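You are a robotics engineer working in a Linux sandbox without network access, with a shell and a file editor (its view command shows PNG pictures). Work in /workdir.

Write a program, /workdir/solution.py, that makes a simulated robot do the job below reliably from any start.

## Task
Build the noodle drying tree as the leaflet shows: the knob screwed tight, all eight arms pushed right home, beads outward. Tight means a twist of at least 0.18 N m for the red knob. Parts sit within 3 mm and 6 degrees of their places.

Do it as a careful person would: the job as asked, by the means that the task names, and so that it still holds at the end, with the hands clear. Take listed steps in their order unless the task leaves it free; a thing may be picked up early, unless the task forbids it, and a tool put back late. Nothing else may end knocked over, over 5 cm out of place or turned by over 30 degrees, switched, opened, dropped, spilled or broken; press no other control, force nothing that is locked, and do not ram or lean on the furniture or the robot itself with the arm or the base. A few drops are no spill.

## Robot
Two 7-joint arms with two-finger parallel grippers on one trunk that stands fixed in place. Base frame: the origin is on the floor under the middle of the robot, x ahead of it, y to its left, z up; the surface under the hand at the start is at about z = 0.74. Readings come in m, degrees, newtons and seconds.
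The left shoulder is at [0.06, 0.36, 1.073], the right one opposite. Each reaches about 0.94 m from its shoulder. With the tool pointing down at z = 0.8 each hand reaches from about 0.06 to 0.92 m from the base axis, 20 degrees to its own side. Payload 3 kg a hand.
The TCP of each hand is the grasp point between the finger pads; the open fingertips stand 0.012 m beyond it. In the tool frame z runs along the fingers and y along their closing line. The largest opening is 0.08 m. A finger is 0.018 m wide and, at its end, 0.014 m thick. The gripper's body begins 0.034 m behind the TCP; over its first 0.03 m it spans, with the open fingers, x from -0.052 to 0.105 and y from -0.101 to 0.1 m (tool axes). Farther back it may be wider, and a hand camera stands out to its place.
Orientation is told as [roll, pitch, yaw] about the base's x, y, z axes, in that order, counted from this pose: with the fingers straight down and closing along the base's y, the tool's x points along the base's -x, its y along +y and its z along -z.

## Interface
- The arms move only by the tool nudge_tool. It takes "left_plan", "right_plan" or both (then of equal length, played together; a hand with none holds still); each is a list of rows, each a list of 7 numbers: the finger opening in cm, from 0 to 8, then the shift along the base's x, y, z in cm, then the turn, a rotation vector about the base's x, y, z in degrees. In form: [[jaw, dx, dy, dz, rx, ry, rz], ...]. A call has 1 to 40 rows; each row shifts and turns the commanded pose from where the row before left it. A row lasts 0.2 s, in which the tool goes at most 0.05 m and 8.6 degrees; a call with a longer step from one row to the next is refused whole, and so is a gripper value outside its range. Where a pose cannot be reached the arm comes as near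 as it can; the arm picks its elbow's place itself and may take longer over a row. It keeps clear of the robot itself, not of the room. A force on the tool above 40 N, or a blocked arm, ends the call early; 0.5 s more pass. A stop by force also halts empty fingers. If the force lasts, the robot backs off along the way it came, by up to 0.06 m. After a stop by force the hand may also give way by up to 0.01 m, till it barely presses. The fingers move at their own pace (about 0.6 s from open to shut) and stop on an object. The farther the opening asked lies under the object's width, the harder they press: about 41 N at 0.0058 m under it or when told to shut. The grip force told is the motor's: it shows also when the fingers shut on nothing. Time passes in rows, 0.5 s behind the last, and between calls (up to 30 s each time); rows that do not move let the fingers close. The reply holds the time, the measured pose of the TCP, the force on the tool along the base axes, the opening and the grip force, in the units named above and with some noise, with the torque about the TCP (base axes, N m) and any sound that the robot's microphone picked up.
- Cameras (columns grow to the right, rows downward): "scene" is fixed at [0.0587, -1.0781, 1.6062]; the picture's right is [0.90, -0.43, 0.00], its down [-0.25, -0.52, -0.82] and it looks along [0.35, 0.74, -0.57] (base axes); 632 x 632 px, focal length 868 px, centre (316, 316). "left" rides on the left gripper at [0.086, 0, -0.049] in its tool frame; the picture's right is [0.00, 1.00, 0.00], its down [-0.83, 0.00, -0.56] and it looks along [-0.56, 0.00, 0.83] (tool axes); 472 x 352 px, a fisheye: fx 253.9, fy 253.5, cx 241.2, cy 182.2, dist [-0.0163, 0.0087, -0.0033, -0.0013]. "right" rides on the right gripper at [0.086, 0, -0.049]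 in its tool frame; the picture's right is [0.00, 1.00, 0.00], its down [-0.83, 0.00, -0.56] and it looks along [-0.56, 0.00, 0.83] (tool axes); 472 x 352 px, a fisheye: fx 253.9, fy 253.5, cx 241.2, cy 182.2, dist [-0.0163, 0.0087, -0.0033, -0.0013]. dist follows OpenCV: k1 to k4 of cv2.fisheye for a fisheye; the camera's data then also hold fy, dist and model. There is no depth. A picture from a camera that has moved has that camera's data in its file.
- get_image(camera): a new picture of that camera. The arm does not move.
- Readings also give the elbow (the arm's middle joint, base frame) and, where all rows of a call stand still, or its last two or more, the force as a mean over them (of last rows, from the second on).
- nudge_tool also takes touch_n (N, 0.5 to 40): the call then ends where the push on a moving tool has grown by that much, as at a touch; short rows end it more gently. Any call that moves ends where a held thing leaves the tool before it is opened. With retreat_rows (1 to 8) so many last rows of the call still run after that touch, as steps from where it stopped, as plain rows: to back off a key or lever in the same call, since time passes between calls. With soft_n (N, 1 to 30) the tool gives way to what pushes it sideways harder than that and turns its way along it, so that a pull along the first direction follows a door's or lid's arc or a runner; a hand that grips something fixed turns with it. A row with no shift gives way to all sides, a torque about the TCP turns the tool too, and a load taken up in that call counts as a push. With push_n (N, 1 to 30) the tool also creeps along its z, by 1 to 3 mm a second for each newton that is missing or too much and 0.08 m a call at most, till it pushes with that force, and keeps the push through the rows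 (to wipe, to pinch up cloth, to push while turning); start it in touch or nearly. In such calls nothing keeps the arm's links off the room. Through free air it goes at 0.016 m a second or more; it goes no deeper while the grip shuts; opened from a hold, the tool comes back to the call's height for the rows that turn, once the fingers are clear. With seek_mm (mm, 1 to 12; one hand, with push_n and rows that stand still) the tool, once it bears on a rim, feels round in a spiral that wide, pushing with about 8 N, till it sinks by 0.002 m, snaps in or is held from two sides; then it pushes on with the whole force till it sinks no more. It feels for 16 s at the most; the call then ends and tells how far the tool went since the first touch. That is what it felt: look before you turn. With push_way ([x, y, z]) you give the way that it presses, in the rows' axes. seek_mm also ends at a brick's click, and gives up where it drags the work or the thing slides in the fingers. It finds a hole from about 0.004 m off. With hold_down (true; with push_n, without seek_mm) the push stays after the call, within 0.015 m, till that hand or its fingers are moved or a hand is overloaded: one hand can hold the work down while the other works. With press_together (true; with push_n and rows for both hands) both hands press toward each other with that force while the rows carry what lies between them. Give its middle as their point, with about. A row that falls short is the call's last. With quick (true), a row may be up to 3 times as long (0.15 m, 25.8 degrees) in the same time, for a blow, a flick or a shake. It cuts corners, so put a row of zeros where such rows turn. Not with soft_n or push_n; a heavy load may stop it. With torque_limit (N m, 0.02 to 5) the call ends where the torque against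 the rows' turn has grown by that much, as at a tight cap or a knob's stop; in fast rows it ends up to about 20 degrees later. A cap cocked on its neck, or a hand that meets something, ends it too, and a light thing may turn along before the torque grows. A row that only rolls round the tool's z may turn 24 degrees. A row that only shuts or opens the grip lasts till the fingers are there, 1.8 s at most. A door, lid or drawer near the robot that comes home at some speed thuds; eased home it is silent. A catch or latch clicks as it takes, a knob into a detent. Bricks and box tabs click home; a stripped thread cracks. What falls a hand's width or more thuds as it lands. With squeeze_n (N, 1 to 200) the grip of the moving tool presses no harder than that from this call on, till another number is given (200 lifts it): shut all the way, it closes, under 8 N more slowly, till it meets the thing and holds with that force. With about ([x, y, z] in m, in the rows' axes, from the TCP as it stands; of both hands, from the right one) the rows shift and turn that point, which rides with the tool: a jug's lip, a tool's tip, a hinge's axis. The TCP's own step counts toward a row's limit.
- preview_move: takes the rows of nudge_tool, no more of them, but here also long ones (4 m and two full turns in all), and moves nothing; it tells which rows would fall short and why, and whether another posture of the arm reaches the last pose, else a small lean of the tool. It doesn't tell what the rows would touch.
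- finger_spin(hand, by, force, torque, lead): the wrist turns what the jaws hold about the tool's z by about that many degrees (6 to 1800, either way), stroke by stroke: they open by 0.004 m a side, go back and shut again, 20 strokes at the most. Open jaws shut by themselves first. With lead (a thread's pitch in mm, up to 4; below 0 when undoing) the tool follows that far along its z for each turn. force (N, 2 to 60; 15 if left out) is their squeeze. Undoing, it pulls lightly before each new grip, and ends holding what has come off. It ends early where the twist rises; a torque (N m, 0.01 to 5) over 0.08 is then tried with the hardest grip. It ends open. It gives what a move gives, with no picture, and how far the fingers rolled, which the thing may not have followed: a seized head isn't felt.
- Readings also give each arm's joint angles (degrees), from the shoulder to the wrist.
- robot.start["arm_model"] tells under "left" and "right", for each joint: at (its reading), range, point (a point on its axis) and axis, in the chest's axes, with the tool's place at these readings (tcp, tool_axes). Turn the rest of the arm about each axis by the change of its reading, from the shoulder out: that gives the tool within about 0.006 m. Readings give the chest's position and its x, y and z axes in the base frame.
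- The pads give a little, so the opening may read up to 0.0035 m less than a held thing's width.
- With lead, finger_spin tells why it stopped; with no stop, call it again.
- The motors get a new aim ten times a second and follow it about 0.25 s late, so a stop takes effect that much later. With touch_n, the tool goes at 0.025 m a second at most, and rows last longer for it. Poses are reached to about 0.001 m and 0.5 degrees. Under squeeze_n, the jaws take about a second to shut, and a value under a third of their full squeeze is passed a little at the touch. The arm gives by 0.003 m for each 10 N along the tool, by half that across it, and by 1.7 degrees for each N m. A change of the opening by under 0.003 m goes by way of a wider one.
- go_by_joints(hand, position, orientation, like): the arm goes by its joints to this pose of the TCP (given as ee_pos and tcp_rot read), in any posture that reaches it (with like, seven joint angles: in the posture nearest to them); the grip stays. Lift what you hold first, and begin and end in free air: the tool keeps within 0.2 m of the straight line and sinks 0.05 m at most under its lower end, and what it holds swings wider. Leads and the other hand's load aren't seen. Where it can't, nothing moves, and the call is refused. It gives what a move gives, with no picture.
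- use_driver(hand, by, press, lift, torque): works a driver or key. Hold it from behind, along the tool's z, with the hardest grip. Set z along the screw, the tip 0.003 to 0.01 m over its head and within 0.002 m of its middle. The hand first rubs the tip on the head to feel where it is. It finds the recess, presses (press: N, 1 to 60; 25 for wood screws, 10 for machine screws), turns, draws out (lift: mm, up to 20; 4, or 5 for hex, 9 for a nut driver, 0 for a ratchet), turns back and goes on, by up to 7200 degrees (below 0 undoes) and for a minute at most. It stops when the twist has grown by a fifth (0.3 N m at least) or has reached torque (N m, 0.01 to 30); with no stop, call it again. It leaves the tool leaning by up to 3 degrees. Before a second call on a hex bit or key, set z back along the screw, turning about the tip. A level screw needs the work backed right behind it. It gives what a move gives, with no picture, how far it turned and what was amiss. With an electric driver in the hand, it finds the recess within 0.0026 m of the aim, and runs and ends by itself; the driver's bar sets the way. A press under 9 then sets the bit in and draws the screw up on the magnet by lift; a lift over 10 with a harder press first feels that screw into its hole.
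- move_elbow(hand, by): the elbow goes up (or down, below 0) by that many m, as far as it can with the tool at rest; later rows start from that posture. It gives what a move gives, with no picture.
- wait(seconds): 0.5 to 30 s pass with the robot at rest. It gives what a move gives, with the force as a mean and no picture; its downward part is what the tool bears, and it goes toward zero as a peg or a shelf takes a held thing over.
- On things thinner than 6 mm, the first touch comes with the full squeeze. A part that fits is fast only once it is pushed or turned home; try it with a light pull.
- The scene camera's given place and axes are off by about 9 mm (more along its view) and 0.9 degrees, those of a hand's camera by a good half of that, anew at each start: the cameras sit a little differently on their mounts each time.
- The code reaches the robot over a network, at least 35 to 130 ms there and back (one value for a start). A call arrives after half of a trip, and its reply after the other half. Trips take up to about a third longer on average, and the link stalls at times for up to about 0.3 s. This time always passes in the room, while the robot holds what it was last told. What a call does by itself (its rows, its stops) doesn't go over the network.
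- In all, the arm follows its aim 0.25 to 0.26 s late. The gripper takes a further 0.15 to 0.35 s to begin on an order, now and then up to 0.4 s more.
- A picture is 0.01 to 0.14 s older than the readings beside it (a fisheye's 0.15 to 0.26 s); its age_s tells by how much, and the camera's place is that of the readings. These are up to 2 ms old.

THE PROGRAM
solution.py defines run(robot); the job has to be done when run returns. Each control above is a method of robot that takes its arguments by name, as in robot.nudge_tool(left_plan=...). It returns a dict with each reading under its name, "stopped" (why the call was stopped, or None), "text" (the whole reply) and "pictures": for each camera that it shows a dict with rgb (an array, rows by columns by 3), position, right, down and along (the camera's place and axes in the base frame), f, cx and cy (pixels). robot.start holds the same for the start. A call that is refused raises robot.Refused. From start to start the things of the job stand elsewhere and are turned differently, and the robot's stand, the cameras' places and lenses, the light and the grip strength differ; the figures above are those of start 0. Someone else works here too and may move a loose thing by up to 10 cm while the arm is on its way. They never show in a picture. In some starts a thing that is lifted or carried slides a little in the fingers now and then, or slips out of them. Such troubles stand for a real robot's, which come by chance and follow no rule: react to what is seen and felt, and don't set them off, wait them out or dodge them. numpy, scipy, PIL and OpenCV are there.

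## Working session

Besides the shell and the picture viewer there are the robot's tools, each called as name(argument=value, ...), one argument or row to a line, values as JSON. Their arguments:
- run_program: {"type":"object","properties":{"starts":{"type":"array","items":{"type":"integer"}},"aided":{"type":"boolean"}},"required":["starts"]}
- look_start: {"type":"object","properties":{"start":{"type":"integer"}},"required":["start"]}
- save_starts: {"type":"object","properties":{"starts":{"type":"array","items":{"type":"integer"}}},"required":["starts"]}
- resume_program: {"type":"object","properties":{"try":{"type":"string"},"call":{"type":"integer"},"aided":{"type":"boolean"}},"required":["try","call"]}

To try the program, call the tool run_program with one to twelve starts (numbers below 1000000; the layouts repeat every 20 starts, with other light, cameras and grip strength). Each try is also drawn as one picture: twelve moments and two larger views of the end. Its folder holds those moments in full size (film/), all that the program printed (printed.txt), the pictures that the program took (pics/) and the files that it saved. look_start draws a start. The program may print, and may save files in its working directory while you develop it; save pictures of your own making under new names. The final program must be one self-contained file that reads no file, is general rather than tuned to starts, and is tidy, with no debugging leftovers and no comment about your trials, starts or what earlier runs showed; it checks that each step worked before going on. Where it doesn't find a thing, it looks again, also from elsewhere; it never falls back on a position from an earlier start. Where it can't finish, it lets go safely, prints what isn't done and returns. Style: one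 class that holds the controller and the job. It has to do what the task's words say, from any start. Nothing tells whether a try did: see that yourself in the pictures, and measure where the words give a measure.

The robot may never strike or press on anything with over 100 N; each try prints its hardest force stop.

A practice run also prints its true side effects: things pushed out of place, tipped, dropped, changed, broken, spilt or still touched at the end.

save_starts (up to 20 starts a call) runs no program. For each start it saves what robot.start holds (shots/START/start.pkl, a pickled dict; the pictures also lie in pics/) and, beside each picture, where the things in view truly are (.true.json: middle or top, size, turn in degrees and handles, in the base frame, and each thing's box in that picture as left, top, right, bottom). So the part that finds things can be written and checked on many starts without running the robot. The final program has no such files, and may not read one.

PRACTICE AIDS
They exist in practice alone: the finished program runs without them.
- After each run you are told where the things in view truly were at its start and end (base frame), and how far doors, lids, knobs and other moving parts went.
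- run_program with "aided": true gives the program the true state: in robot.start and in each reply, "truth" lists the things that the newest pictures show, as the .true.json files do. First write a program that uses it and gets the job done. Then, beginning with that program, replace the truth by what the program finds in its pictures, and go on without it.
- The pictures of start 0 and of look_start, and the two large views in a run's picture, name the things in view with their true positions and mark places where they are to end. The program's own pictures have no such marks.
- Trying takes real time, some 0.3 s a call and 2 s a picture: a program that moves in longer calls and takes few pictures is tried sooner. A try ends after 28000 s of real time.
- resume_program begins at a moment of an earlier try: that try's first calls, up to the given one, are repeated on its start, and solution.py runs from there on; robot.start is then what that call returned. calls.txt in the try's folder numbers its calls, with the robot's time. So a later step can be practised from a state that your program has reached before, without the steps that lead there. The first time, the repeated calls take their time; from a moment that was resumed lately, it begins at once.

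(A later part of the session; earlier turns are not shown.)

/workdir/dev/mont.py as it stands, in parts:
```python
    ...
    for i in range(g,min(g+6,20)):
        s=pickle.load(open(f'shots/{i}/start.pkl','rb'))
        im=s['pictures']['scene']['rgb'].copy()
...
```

View /workdir/dev/a.png

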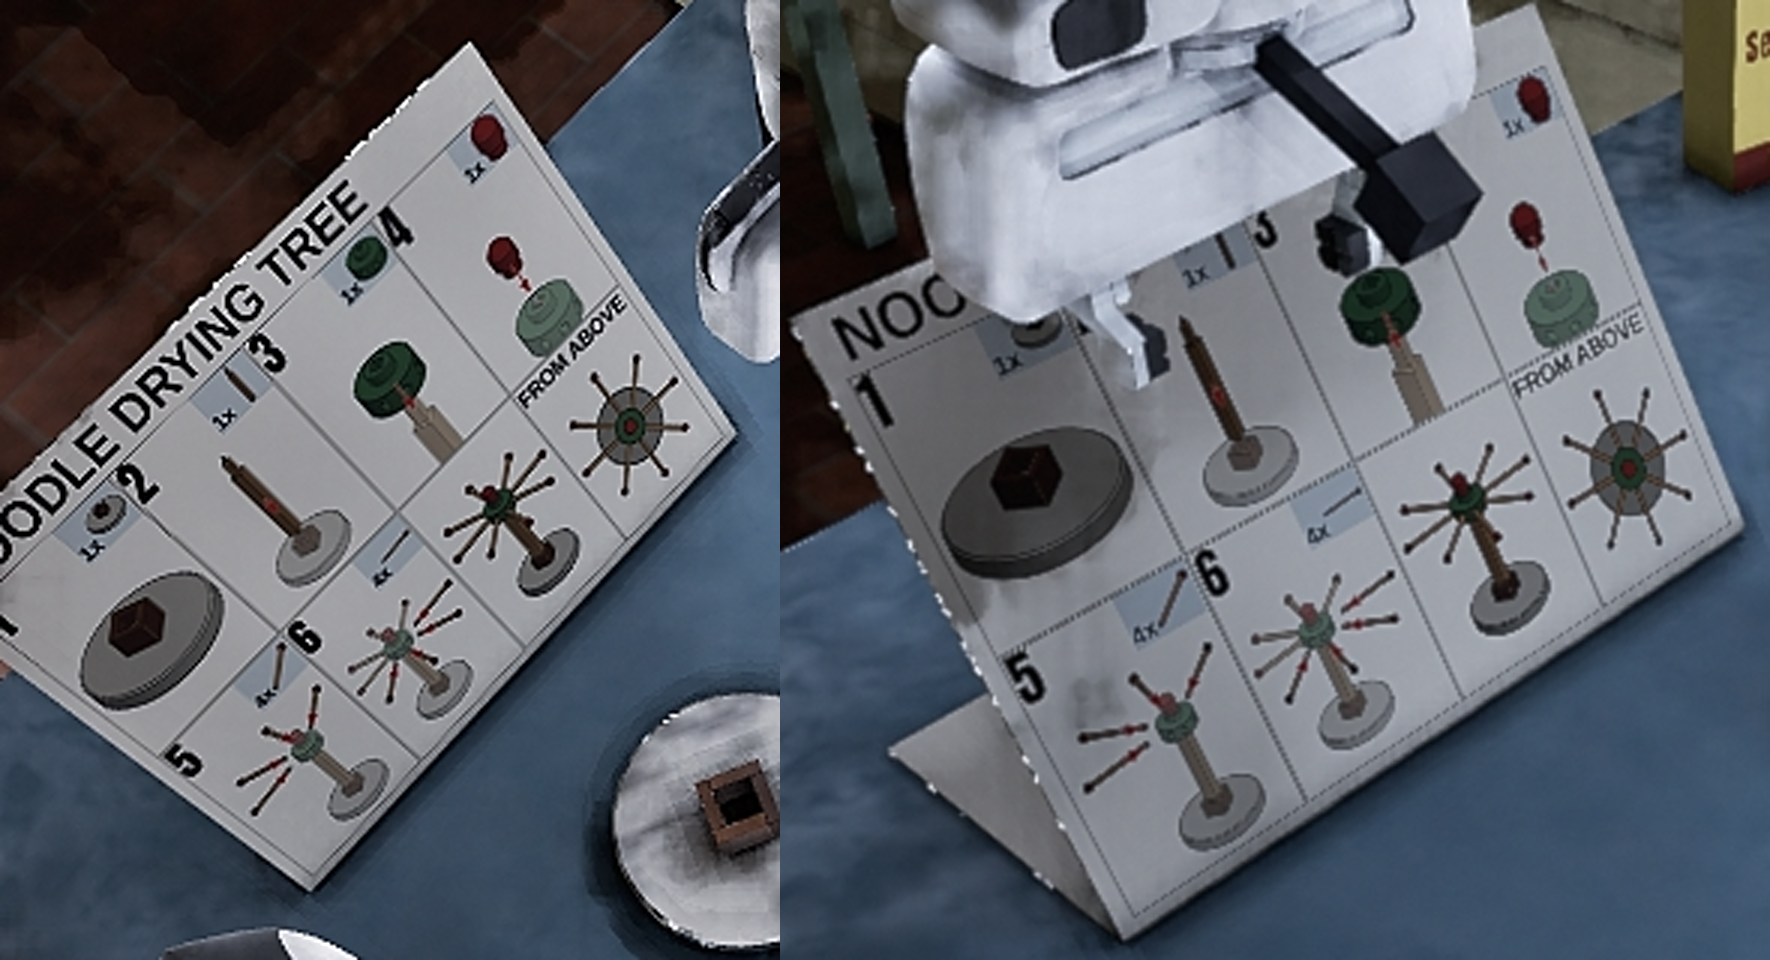

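```bash
cd /workdir; cat > dev/base.py <<'E'
import numpy as np, cv2, pickle, time
from scipy.spatial.transform import Rotation as Rot
R0=np.diag([-1.,1.,-1.])
def rv(v): return Rot.from_rotvec(np.radians(np.asarray(v,float))).as_matrix()
def rpy(v): return Rot.from_euler('xyz',v,degrees=True).as_matrix()@R0
def Rz(a): return rv([0,0,a])
def Ry(a): return rv([0,a,0])
def Rx(a): return rv([a,0,0])
CAM=np.array([0.086,0,-0.049]); CAL=np.array([-0.56,0,0.83]); CAL/=np.linalg.norm(CAL)
class B:
    def __init__(s,robot):
        s.r=robot; s.last=robot.start; s.jaw={h:min(8,robot.start[h+'_grip_width']*100) for h in ('left','right')}; s.n=0; s.log=[]
    def pose(s,h): return np.array(s.last[h+'_ee_pos']),rpy(s.last[h+'_tcp_rot'])
    def note(s,o,tag=''):
        if 'left_ee_pos' in o: s.last=o
        print(tag,'t',o.get('time_s'),'stop',o.get('stopped'),'pics',list((o.get('pictures') or {}).keys()))
        return o
    def move(s,h,p=None,R=None,jaw=None,step=0.04,ang=8,**k):
        p0,Ra=s.pose(h)
        p=p0 if p is None else np.array(p,float); R=Ra if R is None else R
        if jaw is not None: s.jaw[h]=jaw
        w=np.degrees(Rot.from_matrix(R@Ra.T).as_rotvec()); d=p-p0
        n=int(max(1,np.ceil(np.linalg.norm(d)/step),np.ceil(np.linalg.norm(w)/ang)))
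        rows=[[s.jaw[h],*(d/n*100),*(w/n)]]*n
        rows=[[float(x) for x in r] for r in rows]
        for i in range(0,n,40):
            o=s.note(s.r.nudge_tool(**{h+'_plan':rows[i:i+40]},**k),'move '+h)
            if o['stopped']: break
        p1,R1=s.pose(h)
        print('   err',np.round((p1-p)*1000,1),np.round(np.degrees(Rot.from_matrix(R1@R.T).as_rotvec()),2),'F',o[h+'_contact_force'],'w',o[h+'_grip_width'],o[h+'_joint angles'])
        return o
    def pic(s,c,tag=''):
        o=s.r.get_image(camera=c)
        s.log.append(dict(tag=tag,cam=c,pic=o['pictures'][c],read={k:v for k,v in s.last.items() if k not in('pictures',)},truth=o.get('truth')))
        pickle.dump(s.log,open('log.pkl','wb'))
        return o
    def look(s,h,target,R,dist,tag=''):
        c=np.array(target)-R@CAL*dist
        s.move(h,c-R@CAM,R)
        return s.pic(h,tag)
def things(o):
    t=o['truth']
    if isinstance(t,dict): t=t.get('things',t)
    return t
E
cat > dev/e1.py <<'E'
def run(robot):
    b=B(robot)
    print(robot.start.keys()); print(robot.start['truth'])
    print([a for a in dir(robot) if not a.startswith('_')])
    t0=time.time()
    o=b.move('right',[0.5,-0.3,1.05])
    print(time.time()-t0); print(o.keys()); print(o['text'])
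    b.move('left',[0.5,0.3,1.05])
    o=b.look('right',[0.77,-0.2,0.87],Ry(-25)@R0,0.26,'leaf1')
    print(o.keys()); print(o['text'])
    b.look('right',[0.76,-0.03,0.83],Ry(-25)@R0,0.22,'leaf2')
    b.look('right',[0.75,0.02,0.81],Ry(-25)@R0,0.16,'leaf3')
    b.look('right',[0.75,-0.2,0.81],Ry(-25)@R0,0.16,'leaf4')
    b.move('right',[0.55,-0.2,1.0],R0)
    b.look('right',[0.531,-0.043,0.79],R0,0.13,'foot')
    b.look('right',[0.531,-0.043,0.79],Ry(25)@R0,0.11,'foot2')
    b.move('right',[0.55,-0.3,0.95],R0)
    b.look('right',[0.52,-0.394,0.76],R0,0.13,'hub')
    b.look('right',[0.52,-0.394,0.76],Ry(30)@R0,0.13,'hub2')
    b.look('right',[0.52,-0.394,0.76],Ry(-25)@R0,0.15,'hub3')
    b.look('right',[0.644,-0.41,0.757],Ry(-25)@R0,0.14,'knob')
    b.look('right',[0.644,-0.41,0.757],R0,0.11,'knob2')
    b.move('right',[0.5,-0.3,0.95],R0)
    b.look('right',[0.351,-0.278,0.76],Ry(20)@R0,0.16,'rest')
    b.look('right',[0.351,-0.278,0.76],Rz(-64)@R0,0.16,'rest2')
    b.look('left',[0.568,0.242,0.75],Ry(20)@R0,0.2,'post')
    b.look('left',[0.56,0.16,0.75],R0,0.11,'post2')
    b.pic('scene')
E
cat dev/base.py dev/e1.py > solution.py
```

```text
(no output)
```

run_program(
  starts=[0],
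  aided=true,
)

```text
start 0: the program ran to its end; ended at 34 s after 36 calls; force stops 0; side effects: none; picture: runs/002_start0/film.png
truly, at the start (base frame, m): marble foot middle [0.531, -0.043, 0.767], turned 174.0 degrees; square post middle [0.568, 0.242, 0.752], turned 84.0 degrees; green hub middle [0.52, -0.394, 0.759], turned 91.0 degrees; drying arm middle [0.359, 0.17, 0.763], turned -111.0 degrees; drying arm middle [0.344, 0.133, 0.763], turned -111.0 degrees; drying arm middle [0.331, 0.097, 0.763], turned -111.0 degrees; drying arm middle [0.317, 0.062, 0.763], turned -111.0 degrees; drying arm middle [0.32, -0.229, 0.763], turned -64.0 degrees; drying arm middle [0.338, -0.265, 0.763], turned -64.0 degrees; drying arm middle [0.354, -0.299, 0.763], turned -64.0 degrees; drying arm middle [0.37, -0.331, 0.763], turned -64.0 degrees; red knob middle [0.644, -0.41, 0.757], turned -47.0 degrees; notched rest middle [0.343, 0.114, 0.751], turned -111.0 degrees; notched rest middle [0.351, -0.278, 0.751], turned -64.0 degrees; leaflet middle [0.827, -0.114, 0.873], turned -91.0 degrees
truly, at the end (base frame, m): marble foot middle [0.531, -0.043, 0.767], turned 174.0 degrees; square post middle [0.568, 0.242, 0.752], turned 84.0 degrees; green hub middle [0.52, -0.394, 0.759], turned 91.0 degrees; drying arm middle [0.344, 0.133, 0.763], turned -111.0 degrees; drying arm middle [0.331, 0.097, 0.763], turned -111.0 degrees; drying arm middle [0.317, 0.062, 0.763], turned -111.0 degrees; drying arm middle [0.32, -0.229, 0.763], turned -64.0 degrees; drying arm middle [0.338, -0.265, 0.763], turned -64.0 degrees; drying arm middle [0.354, -0.299, 0.763], turned -64.0 degrees; drying arm middle [0.37, -0.331, 0.763], turned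 -64.0 degrees; red knob middle [0.644, -0.41, 0.757], turned -47.0 degrees; notched rest middle [0.351, -0.278, 0.751], turned -64.0 degrees; notched rest middle [0.343, 0.114, 0.751], turned -111.0 degrees; mixing basin middle [0.835, 0.38, 0.783], turned -90.0 degrees; leaflet middle [0.827, -0.114, 0.873], turned -91.0 degrees
9 -2.3  0.2] [-0.09  0.1  -0.14] F [0.2, -0.8, 0.2] w 0.0801 [22.8, 26.4, 6.2, 109.5, -34.1, 25.9, 56.4]
move right t 7.0 stop None pics []
   err [ 0.6  2.4 -0. ] [ 0.18 -0.2  -0.12] F [-0.1, 0.0, -0.6] w 0.0801 [26.6, 41.4, 5.1, 92.3, -34.2, 28.3, 57.7]
move right t 8.8 stop None pics []
   err [ 1.  -0.7 -0. ] [0.18 0.1  0.28] F [0.3, 0.1, 0.0] w 0.0801 [6.5, 29.2, 5.3, 115.6, -32.4, 12.7, 40.6]
move right t 10.5 stop None pics []
   err [-2.2  0.7  1.6] [-0.2 -0.4  0.1] F [0.2, 0.2, -0.5] w 0.0801 [-3.9, -1.2, 22.2, 130.9, 0.2, 49.8, 18.1]
move right t 12.2 stop None pics []
   err [ 0.9  0.5 -1.6] [ 0.1  0.4 -0.1] F [-0.1, 0.3, -0.3] w 0.0801 [9.2, 27.3, 23.8, 120.2, -17.7, 36.2, 45.1]
move right t 13.8 stop None pics []
   err [-0.  -0.6 -1.4] [-0.18 -0.    0.18] F [-0.6, -0.3, -0.9] w 0.0801 [6.2, 44.7, 26.4, 94.9, -7.1, 66.4, 33.2]
move right t 16.1 stop None pics []
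   err [-0.7 -1.3  0.2] [ 0.2 -0.1  0.1] F [-0.4, 0.2, -0.4] w 0.0801 [-15.2, 0.8, 22.0, 137.4, -0.1, 41.8, 6.8]
move right t 17.6 stop None pics []
   err [1.  1.4 0. ] [0.1 0.  0.1] F [0.1, 0.3, -0.7] w 0.0801 [-21.3, 17.4, 15.5, 141.5, -11.8, 22.2, 4.4]
move right t 19.1 stop None pics []
   err [ 1.5 -0.2  0.3] [-0.43  0.2  -0.15] F [0.8, 1.1, -0.4] w 0.0801 [-16.7, 34.1, 14.2, 111.3, -10.4, 66.3, 4.3]
move right t 21.2 stop None pics []
   err [-0.8  1.3  0.7] [ 0.36 -0.3   0.07] F [-0.1, 0.0, -0.3] w 0.0801 [-3.1, 14.8, -6.1, 161.9, -14.9, -22.3, 6.5]
move right t 22.6 stop None pics []
   err [-0.3  0.   0.4] [-0.18  0.3  -0.08] F [-0.6, -1.2, 1.1] w 0.0801 [-11.4, 26.7, 2.3, 137.0, -18.7, -8.5, 9.6]
move right t 24.1 stop None pics []
   err [ 0.6 -0.6 -0.2] [-0.1 -0.1  0.2] F [0.4, 0.3, 0.1] w 0.0801 [-20.4, 36.0, 15.5, 112.5, -16.7, 33.6, 6.2]
move right t 26.1 stop None pics []
   err [-1.8 -1.  -0.9] [ 0.  -0.4  0. ] F [0.8, -0.1, 0.0] w 0.0801 [-18.7, -8.0, 26.8, 147.1, 5.4, 39.7, 3.7]
move right t 27.9 stop None pics []
   err [-0.1  0.1 -0.3] [-0.09  0.3   0.03] F [0.1, -0.9, 0.1] w 0.0801 [-15.8, 1.7, 28.6, 155.9, 5.2, 42.5, 8.4]
move right t 30.3 stop None pics []
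   err [0.4 0.4 0.5] [ 0.09 -0.18 -0.4 ] F [-0.3, 0.6, 0.1] w 0.0801 [-16.5, -11.1, 40.8, 172.7, 25.4, 17.1, 63.8]
move left t 32.1 stop None pics []
   err [-0.5 -0.8 -0.6] [ 0.09  0.1  -0.03] F [0.1, -0.2, 0.8] w 0.0801 [12.6, 24.8, -1.0, 113.8, 4.9, 61.3, 8.5]
move left t 33.5 stop None pics []
   err [-0.1 -0.2 -0.4] [-0.2  0.1 -0.1] F [-0.2, -0.2, 0.1] w 0.0801 [21.7, 29.9, -0.7, 123.7, 1.3, 26.4, 19.8]
```

```bash
cd /workdir; ls -R runs/002_start0 | head -70; cut -c1-700 runs/002_start0/printed.txt | head -70; cat runs/002_start0/calls.txt | head -5 | cut -c1-300
```

```text
runs/002_start0:
calls.txt
film
film.png
log.pkl
pics
printed.txt
solution.py

runs/002_start0/film:
00_0s.png
01_6s.png
02_6s.png
03_12s.png
04_18s.png
05_23s.png
06_23s.png
07_28s.png
08_34s.png
09_34s.png
10_34s.png
11_34s.png

runs/002_start0/pics:
000_left.json
000_left.png
000_right.json
000_right.png
000_scene.json
000_scene.png
004_right.json
004_right.png
007_right.json
007_right.png
009_right.json
009_right.png
011_right.json
011_right.png
015_right.json
015_right.png
017_right.json
017_right.png
021_right.json
021_right.png
023_right.json
023_right.png
025_right.json
025_right.png
028_right.json
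028_right.png
030_right.json
030_right.png
034_right.json
034_right.png
036_right.json
036_right.png
038_left.json
038_left.png
041_left.json
041_left.png
042_scene.json
042_scene.png
dict_keys(['stopped', 'text', 'time_s', 'left_ee_pos', 'left_tcp_rot', 'left_contact_force', 'left_wrist_torque', 'left_grip_width', 'left_gripper_force', 'left_joint angles', 'left_elbow', 'right_ee_pos', 'right_tcp_rot', 'right_contact_force', 'right_wrist_torque', 'right_grip_width', 'right_gripper_force', 'right_joint angles', 'right_elbow', 'chest position', 'chest axes', 'truth', 'pictures', 'arm_model'])
[{'name': 'marble foot', 'centre': [0.531, -0.043, 0.767], 'size': [0.17, 0.17, 0.055], 'yaw': 174.0, 'tilt': 0, 'foot_top_z': [0.74, 0.795]}, {'name': 'square post', 'centre': [0.568, 0.242, 0.752], 'size': [0.024, 0.024, 0.231], 'yaw': 84.0, 'tilt': 90, 'foot_top_z': [0.74, 0.764]}, {'name': 'green hub', 'centre': [0.52, -0.394, 0.759], 'size': [0.076, 0.076, 0.038], 'yaw': 91.0, 'tilt': 0, 'foot_top_z': [0.74, 0.778]}, {'name': 'drying arm', 'centre': [0.359, 0.17, 0.763], 'size': [0.017, 0.017, 0.138], 'yaw': -111.0, 'tilt': 90, 'foot_top_z': [0.753, 0.773]}, {'name': 'drying arm', 'centre': [0.344, 0.133, 0.763], 'size': [0.017, 0.017, 0.138], 'yaw': -111.0, 'tilt': 90, 'foot_top_z': [0
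['Refused', 'start']
move right t 1.1 stop None pics []
   err [ 0.1  0.  -2. ] [ 0.1 -0.1  0. ] F [-0.7, 0.0, 0.5] w 0.0801 [3.9, -16.4, 3.7, 140.1, 1.3, 56.2, 6.8]
0.4822580814361572
dict_keys(['stopped', 'text', 'time_s', 'left_ee_pos', 'left_tcp_rot', 'left_contact_force', 'left_wrist_torque', 'left_grip_width', 'left_gripper_force', 'left_joint angles', 'left_elbow', 'right_ee_pos', 'right_tcp_rot', 'right_contact_force', 'right_wrist_torque', 'right_grip_width', 'right_gripper_force', 'right_joint angles', 'right_elbow', "right joints allow a turn about the tool's z of", 'chest position', 'chest axes', 'truth', 'pictures'])
time_s: 1.1
left_ee_pos: [0.4995, 0.1608, 1.0593]
left_tcp_rot: [0.0, 0.0, 0.0]
left_contact_force: [0.5, 0.2, -0.3]
left_wrist_torque: [-0.02, 0.04, 0.03]
left_grip_width: 0.0801
left_gripper_force: 0.0
left_joint angles: [18.4, -10.4, 5.8, 132.1, 1.2, 58.3, 23.4]
left_elbow: [0.0793, 0.3433, 1.3975]
right_ee_pos: [0.5001, -0.3, 1.048]
right_tcp_rot: [0.1, -0.1, 0.0]
right_contact_force: [-0.7, 0.0, 0.5]
right_wrist_torque: [0.0, 0.01, 0.01]
right_grip_width: 0.0801
right_gripper_force: 0.1
right_joint angles: [3.9, -16.4, 3.7, 140.1, 1.3, 56.2, 6.8]
right_elbow: [0.0507, -0.3551, 1.3993]
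right joints allow a turn about the tool's z of: [120.0, -260.0]
chest position: [0.0004, 0.0003, 1.073]
chest axes: [[1.0, 0.0, -0.0003], [0.0, 1.0, -0.0001], [0.0003, 0.0001, 1.0]]
move left t 2.4 stop None pics []
   err [ 0.3 -0.3  0.4] [-0.2  0.  -0.1] F [1.6, 0.0, 0.4] w 0.0801 [11.3, -16.4, -3.5, 139.7, -1.0, 56.6, 8.4]
move right t 4.1 stop None pics []
   err [0.1 0.5 3. ] [-0.09  0.1   0.06] F [-0.3, 0.9, 0.3] w 0.0801 [6.6, 7.2, 8.3, 129.2, -20.8, 20.7, 32.6]
dict_keys(['stopped', 'text', 'taken', 'truth', 'pictures'])
taken
move right t 5.7 stop None pics []
   err [-1.9 -2.3  0.2] [-0.09  0.1  -0.14] F [0.2, -0.8, 0.2] w 0.0801 [22.8, 26.4, 6.2, 109.5, -34.1, 25.9, 56.4]
move right t 7.0 stop None pics []
   err [ 0.6  2.4 -0. ] [ 0.18 -0.2  -0.12] F [-0.1, 0.0, -0.6] w 0.0801 [26.6, 41.4, 5.1, 92.3, -34.2, 28.3, 57.7]
move right t 8.8 stop None pics []
   err [ 1.  -0.7 -0. ] [0.18 0.1  0.28] F [0.3, 0.1, 0.0] w 0.0801 [6.5, 29.2, 5.3, 115.6, -32.4, 12.7, 40.6]
move right t 10.5 stop None pics []
   err [-2.2  0.7  1.6] [-0.2 -0.4  0.1] F [0.2, 0.2, -0.5] w 0.0801 [-3.9, -1.2, 22.2, 130.9, 0.2, 49.8, 18.1]
move right t 12.2 stop None pics []
   err [ 0.9  0.5 -1.6] [ 0.1  0.4 -0.1] F [-0.1, 0.3, -0.3] w 0.0801 [9.2, 27.3, 23.8, 120.2, -17.7, 36.2, 45.1]
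move right t 13.8 stop None pics []
   err [-0.  -0.6 -1.4] [-0.18 -0.    0.18] F [-0.6, -0.3, -0.9] w 0.0801 [6.2, 44.7, 26.4, 94.9, -7.1, 66.4, 33.2]
move right t 16.1 stop None pics []
   err [-0.7 -1.3  0.2] [ 0.2 -0.1  0.1] F [-0.4, 0.2, -0.4] w 0.0801 [-15.2, 0.8, 22.0, 137.4, -0.1, 41.8, 6.8]
move right t 17.6 stop None pics []
   err [1.  1.4 0. ] [0.1 0.  0.1] F [0.1, 0.3, -0.7] w 0.0801 [-21.3, 17.4, 15.5, 141.5, -11.8, 22.2, 4.4]
move right t 19.1 stop None pics []
   err [ 1.5 -0.2  0.3] [-0.43  0.2  -0.15] F [0.8, 1.1, -0.4] w 0.0801 [-16.7, 34.1, 14.2, 111.3, -10.4, 66.3, 4.3]
move right t 21.2 stop None pics []
   err [-0.8  1.3  0.7] [ 0.36 -0.3   0.07] F [-0.1, 0.0, -0.3] w 0.0801 [-3.1, 14.8, -6.1, 161.9, -14.9, -22.3, 6.5]
move right t 22.6 stop None pics []
   err [-0.3  0.   0.4] [-0.18  0.3  -0.08] F [-0.6, -1.2, 1.1] w 0.0801 [-11.4, 26.7, 2.3, 137.0, -18.7, -8.5, 9.6]
move right t 24.1 stop None pics []
   err [ 0.6 -0.6 -0.2] [-0.1 -0.1  0.2] F [0.4, 0.3, 0.1] w 0.0801 [-20.4, 36.0, 15.5, 112.5, -16.7, 33.6, 6.2]
move right t 26.1 stop None pics []
   err [-1.8 -1.  -0.9] [ 0.  -0.4  0. ] F [0.8, -0.1, 0.0] w 0.0801 [-18.7, -8.0, 26.8, 147.1, 5.4, 39.7, 3.7]
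move right t 27.9 stop None pics []
   err [-0.1  0.1 -0.3] [-0.09  0.3   0.03] F [0.1, -0.9, 0.1] w 0.0801 [-15.8, 1.7, 28.6, 155.9, 5.2, 42.5, 8.4]
move right t 30.3 stop None pics []
   err [0.4 0.4 0.5] [ 0.09 -0.18 -0.4 ] F [-0.3, 0.6, 0.1] w 0.0801 [-16.5, -11.1, 40.8, 172.7, 25.4, 17.1, 63.8]
move left t 32.1 stop None pics []
   err [-0.5 -0.8 -0.6] [ 0.09  0.1  -0.03] F [0.1, -0.2, 0.8] w 0.0801 [12.6, 24.8, -1.0, 113.8, 4.9, 61.3, 8.5]
move left t 33.5 stop None pics []
   err [-0.1 -0.2 -0.4] [-0.2  0.1 -0.1] F [-0.2, -0.2, 0.1] w 0.0801 [21.7, 29.9, -0.7, 123.7, 1.3, 26.4, 19.8]
1 1.1 s nudge_tool
2 2.4 s nudge_tool
3 4.1 s nudge_tool
4 4.2 s get_image
5 5.7 s nudge_tool
```

```bash
cd /workdir; cat > dev/show.py <<'E'
import sys, pickle, numpy as np, cv2
from PIL import Image
def sheet(ims,out,cols=2,scale=2):
    ims=[cv2.resize(i,None,fx=scale,fy=scale,interpolation=cv2.INTER_CUBIC) if scale!=1 else i for i in ims]
    H=max(i.shape[0] for i in ims);W=max(i.shape[1] for i in ims)
    rows=(len(ims)+cols-1)//cols
    S=np.zeros((rows*H,cols*W,3),np.uint8)
    for k,i in enumerate(ims):
        S[k//cols*H:k//cols*H+i.shape[0],k%cols*W:k%cols*W+i.shape[1]]=i
    Image.fromarray(S).save(out)
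if __name__=='__main__':
    L=pickle.load(open(sys.argv[1]+'/log.pkl','rb'))
    tags=sys.argv[4:]
    ims=[]
    for t in tags:
        for k,l in enumerate(L):
            if l['tag']==t or str(k)==t:
                im=l['pic']['rgb'].copy()
                if t.startswith('leaf'): im=np.ascontiguousarray(im[::-1,::-1])
                cv2.putText(im,f"{k} {l['tag']}",(4,14),0,0.45,(255,255,0),1)
                ims.append(im)
    sheet(ims,'dev/a.png',int(sys.argv[2]),float(sys.argv[3]))
E
python3 dev/show.py runs/002_start0 2 2 leaf1 leaf2 leaf3 leaf4
```

```text
(no output)
```

View /workdir/dev/a.png

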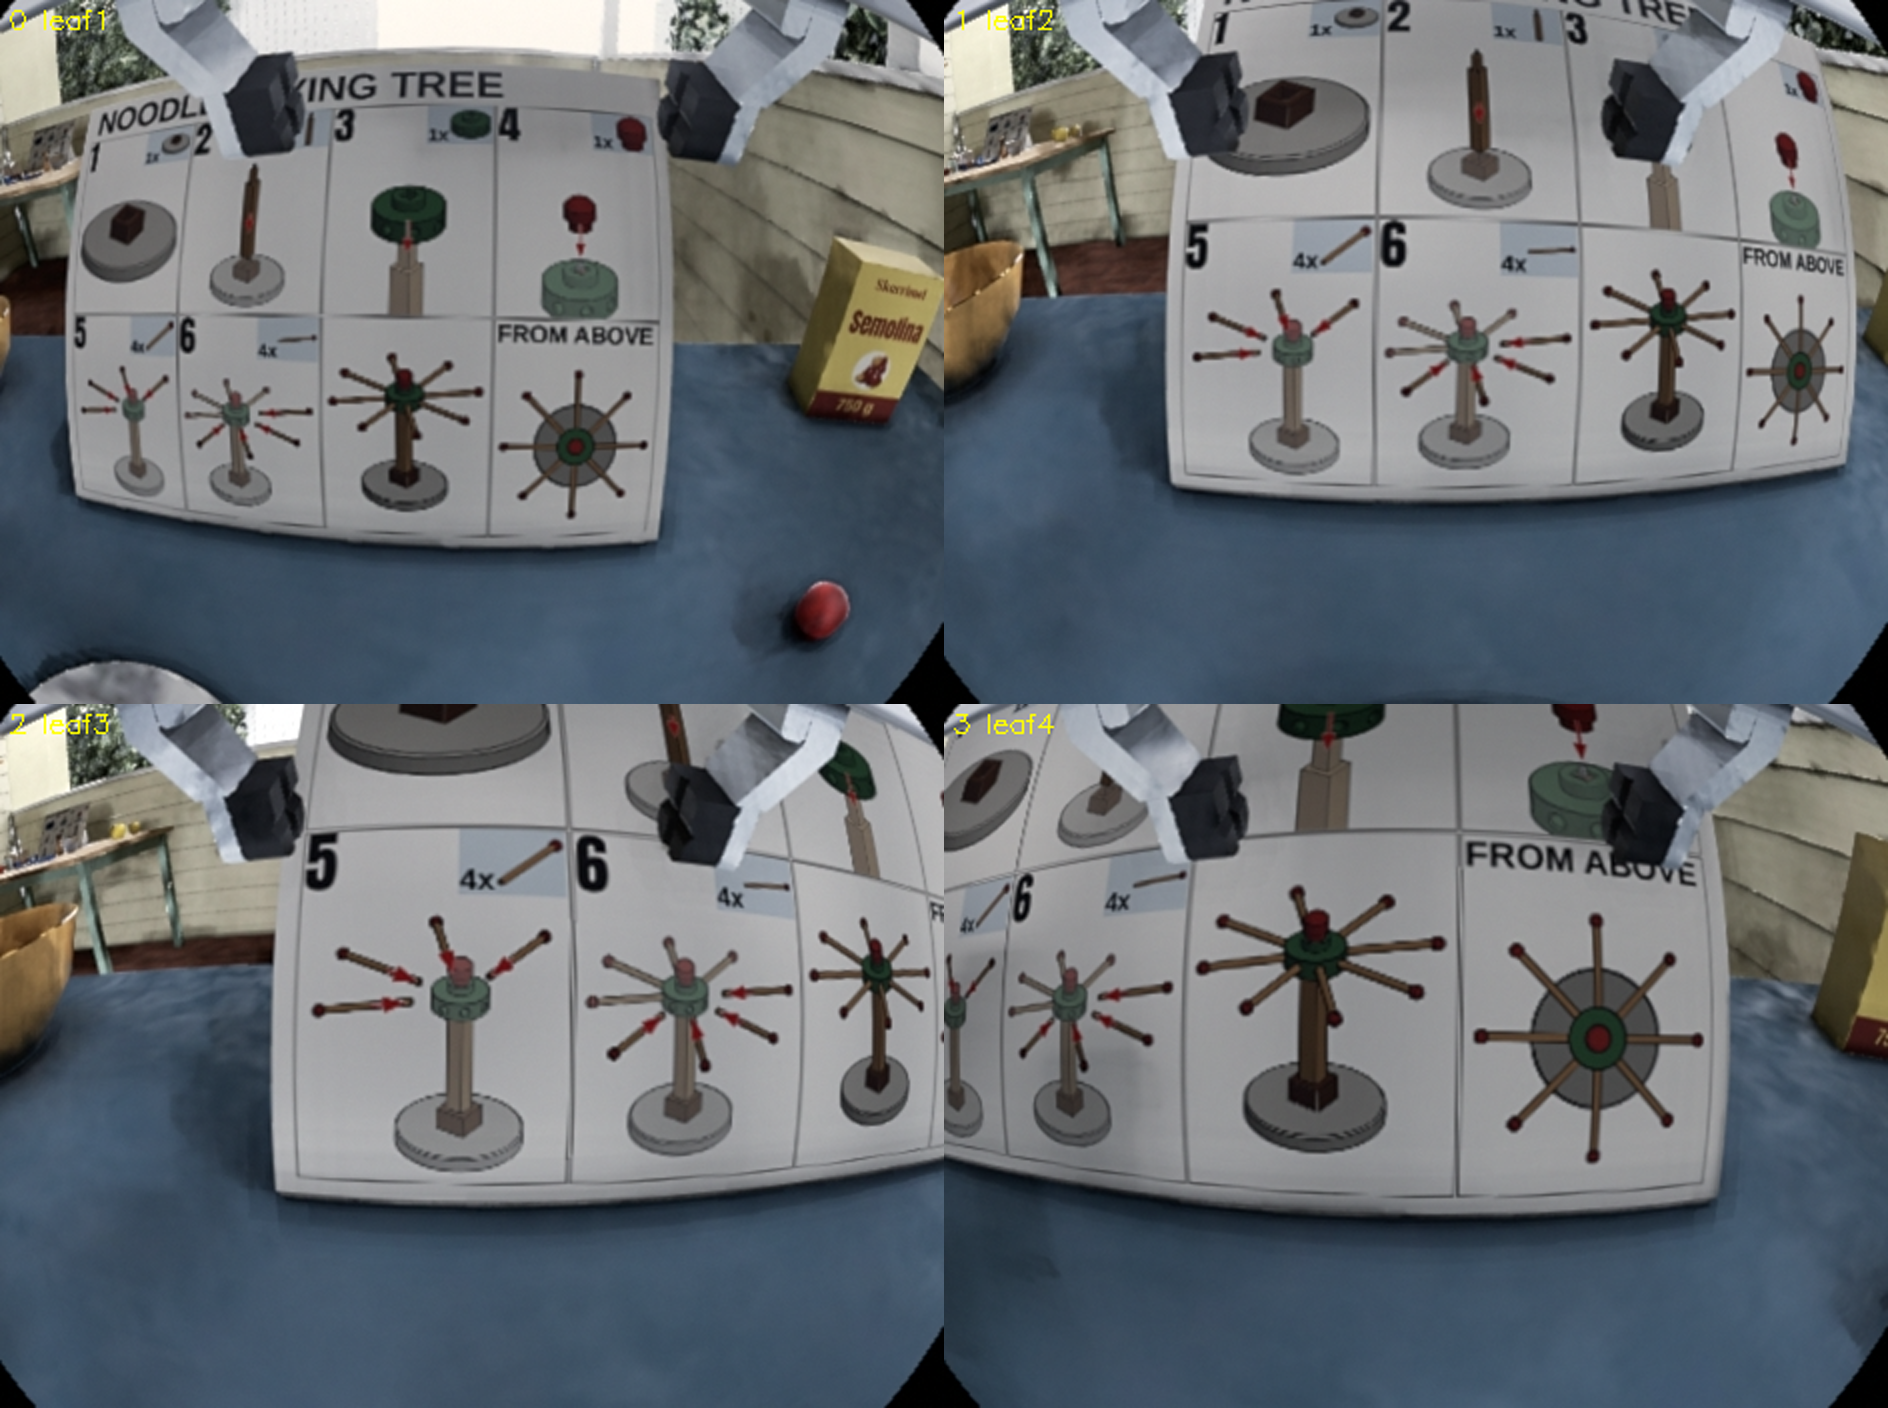

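```bash
cd /workdir; python3 - <<'E'
import sys; sys.path.insert(0,'dev')
from show import *
L=pickle.load(open('runs/002_start0/log.pkl','rb'))
ims=[]
for l in L[4:11]+[L[14]]:
    im=l['pic']['rgb'][::-1,::-1]
    c=im[352-182-110:352-182+110,472-241-115:472-241+115].astype(float)
    c=(255*(c/255)**0.7).astype(np.uint8)
    ims.append(np.ascontiguousarray(c))
sheet(ims,'dev/a.png',4,2)
E
python3 - <<'E'
import sys; sys.path.insert(0,'/workdir/dev')
from show import *
L=pickle.load(open('/workdir/runs/002_start0/log.pkl','rb'))
sheet([(255*(L[i]['pic']['rgb']/255)**0.7).astype(np.uint8) for i in (11,12,13)],'/workdir/dev/b.png',3,1.35)
E
```

```text
(no output)
```

View /workdir/dev/a.png

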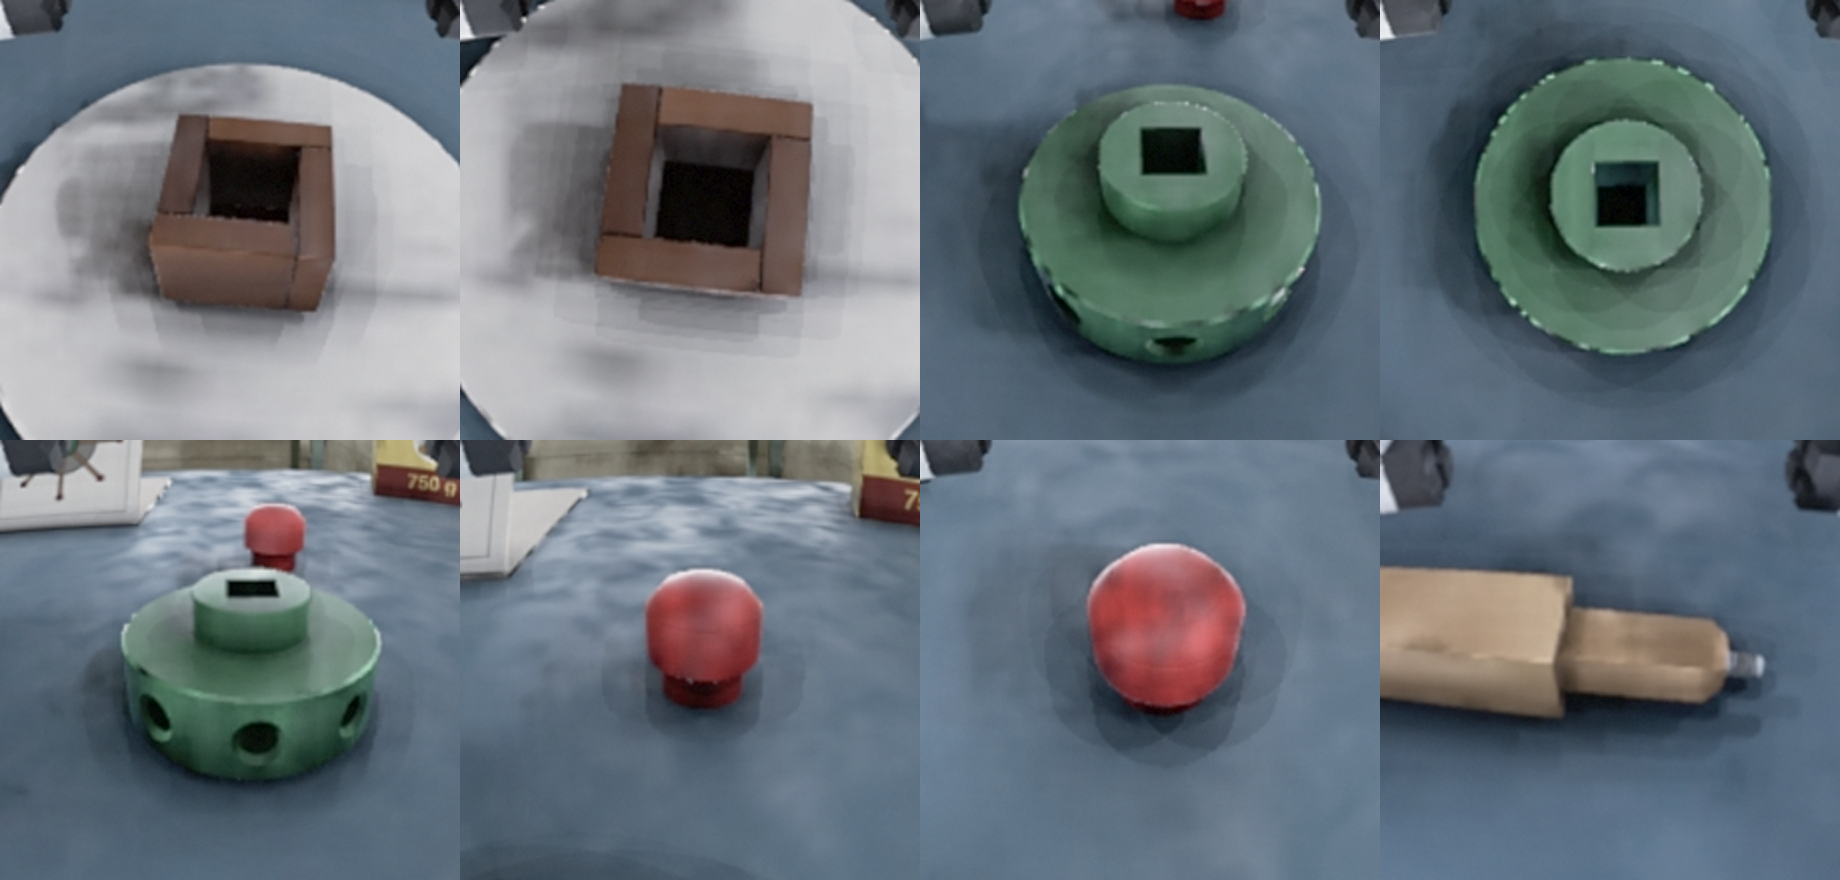

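View /workdir/dev/b.png

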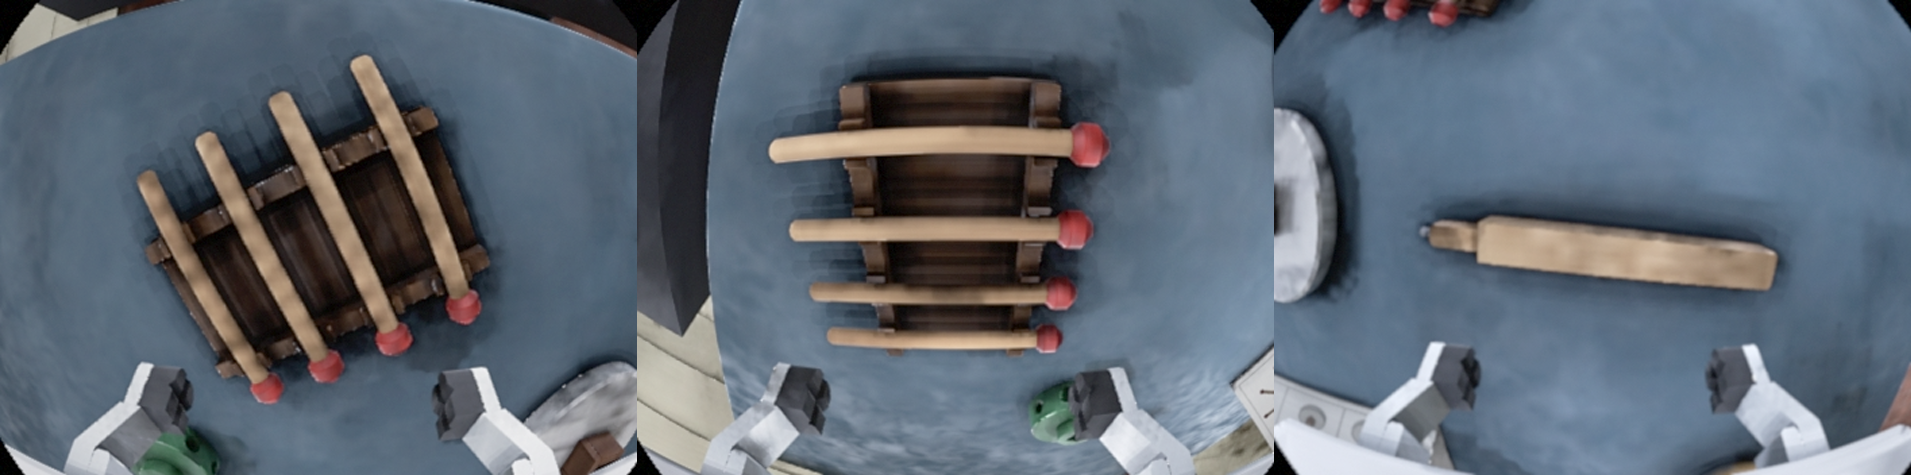

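```bash
cd /workdir; python3 - <<'E'
import sys; sys.path.insert(0,'dev')
from show import *
ims=[]
for i in range(20):
    s=pickle.load(open(f'shots/{i}/start.pkl','rb'))
    for c in ('right','left'):
        im=s['pictures'][c]['rgb'].copy(); cv2.putText(im,str(i),(10,40),0,1.2,(255,255,0),2)
        ims.append(cv2.resize(im,None,fx=.5,fy=.5,interpolation=cv2.INTER_AREA))
sheet(ims,'dev/a.png',8,1)
E
```

```text
(no output)
```

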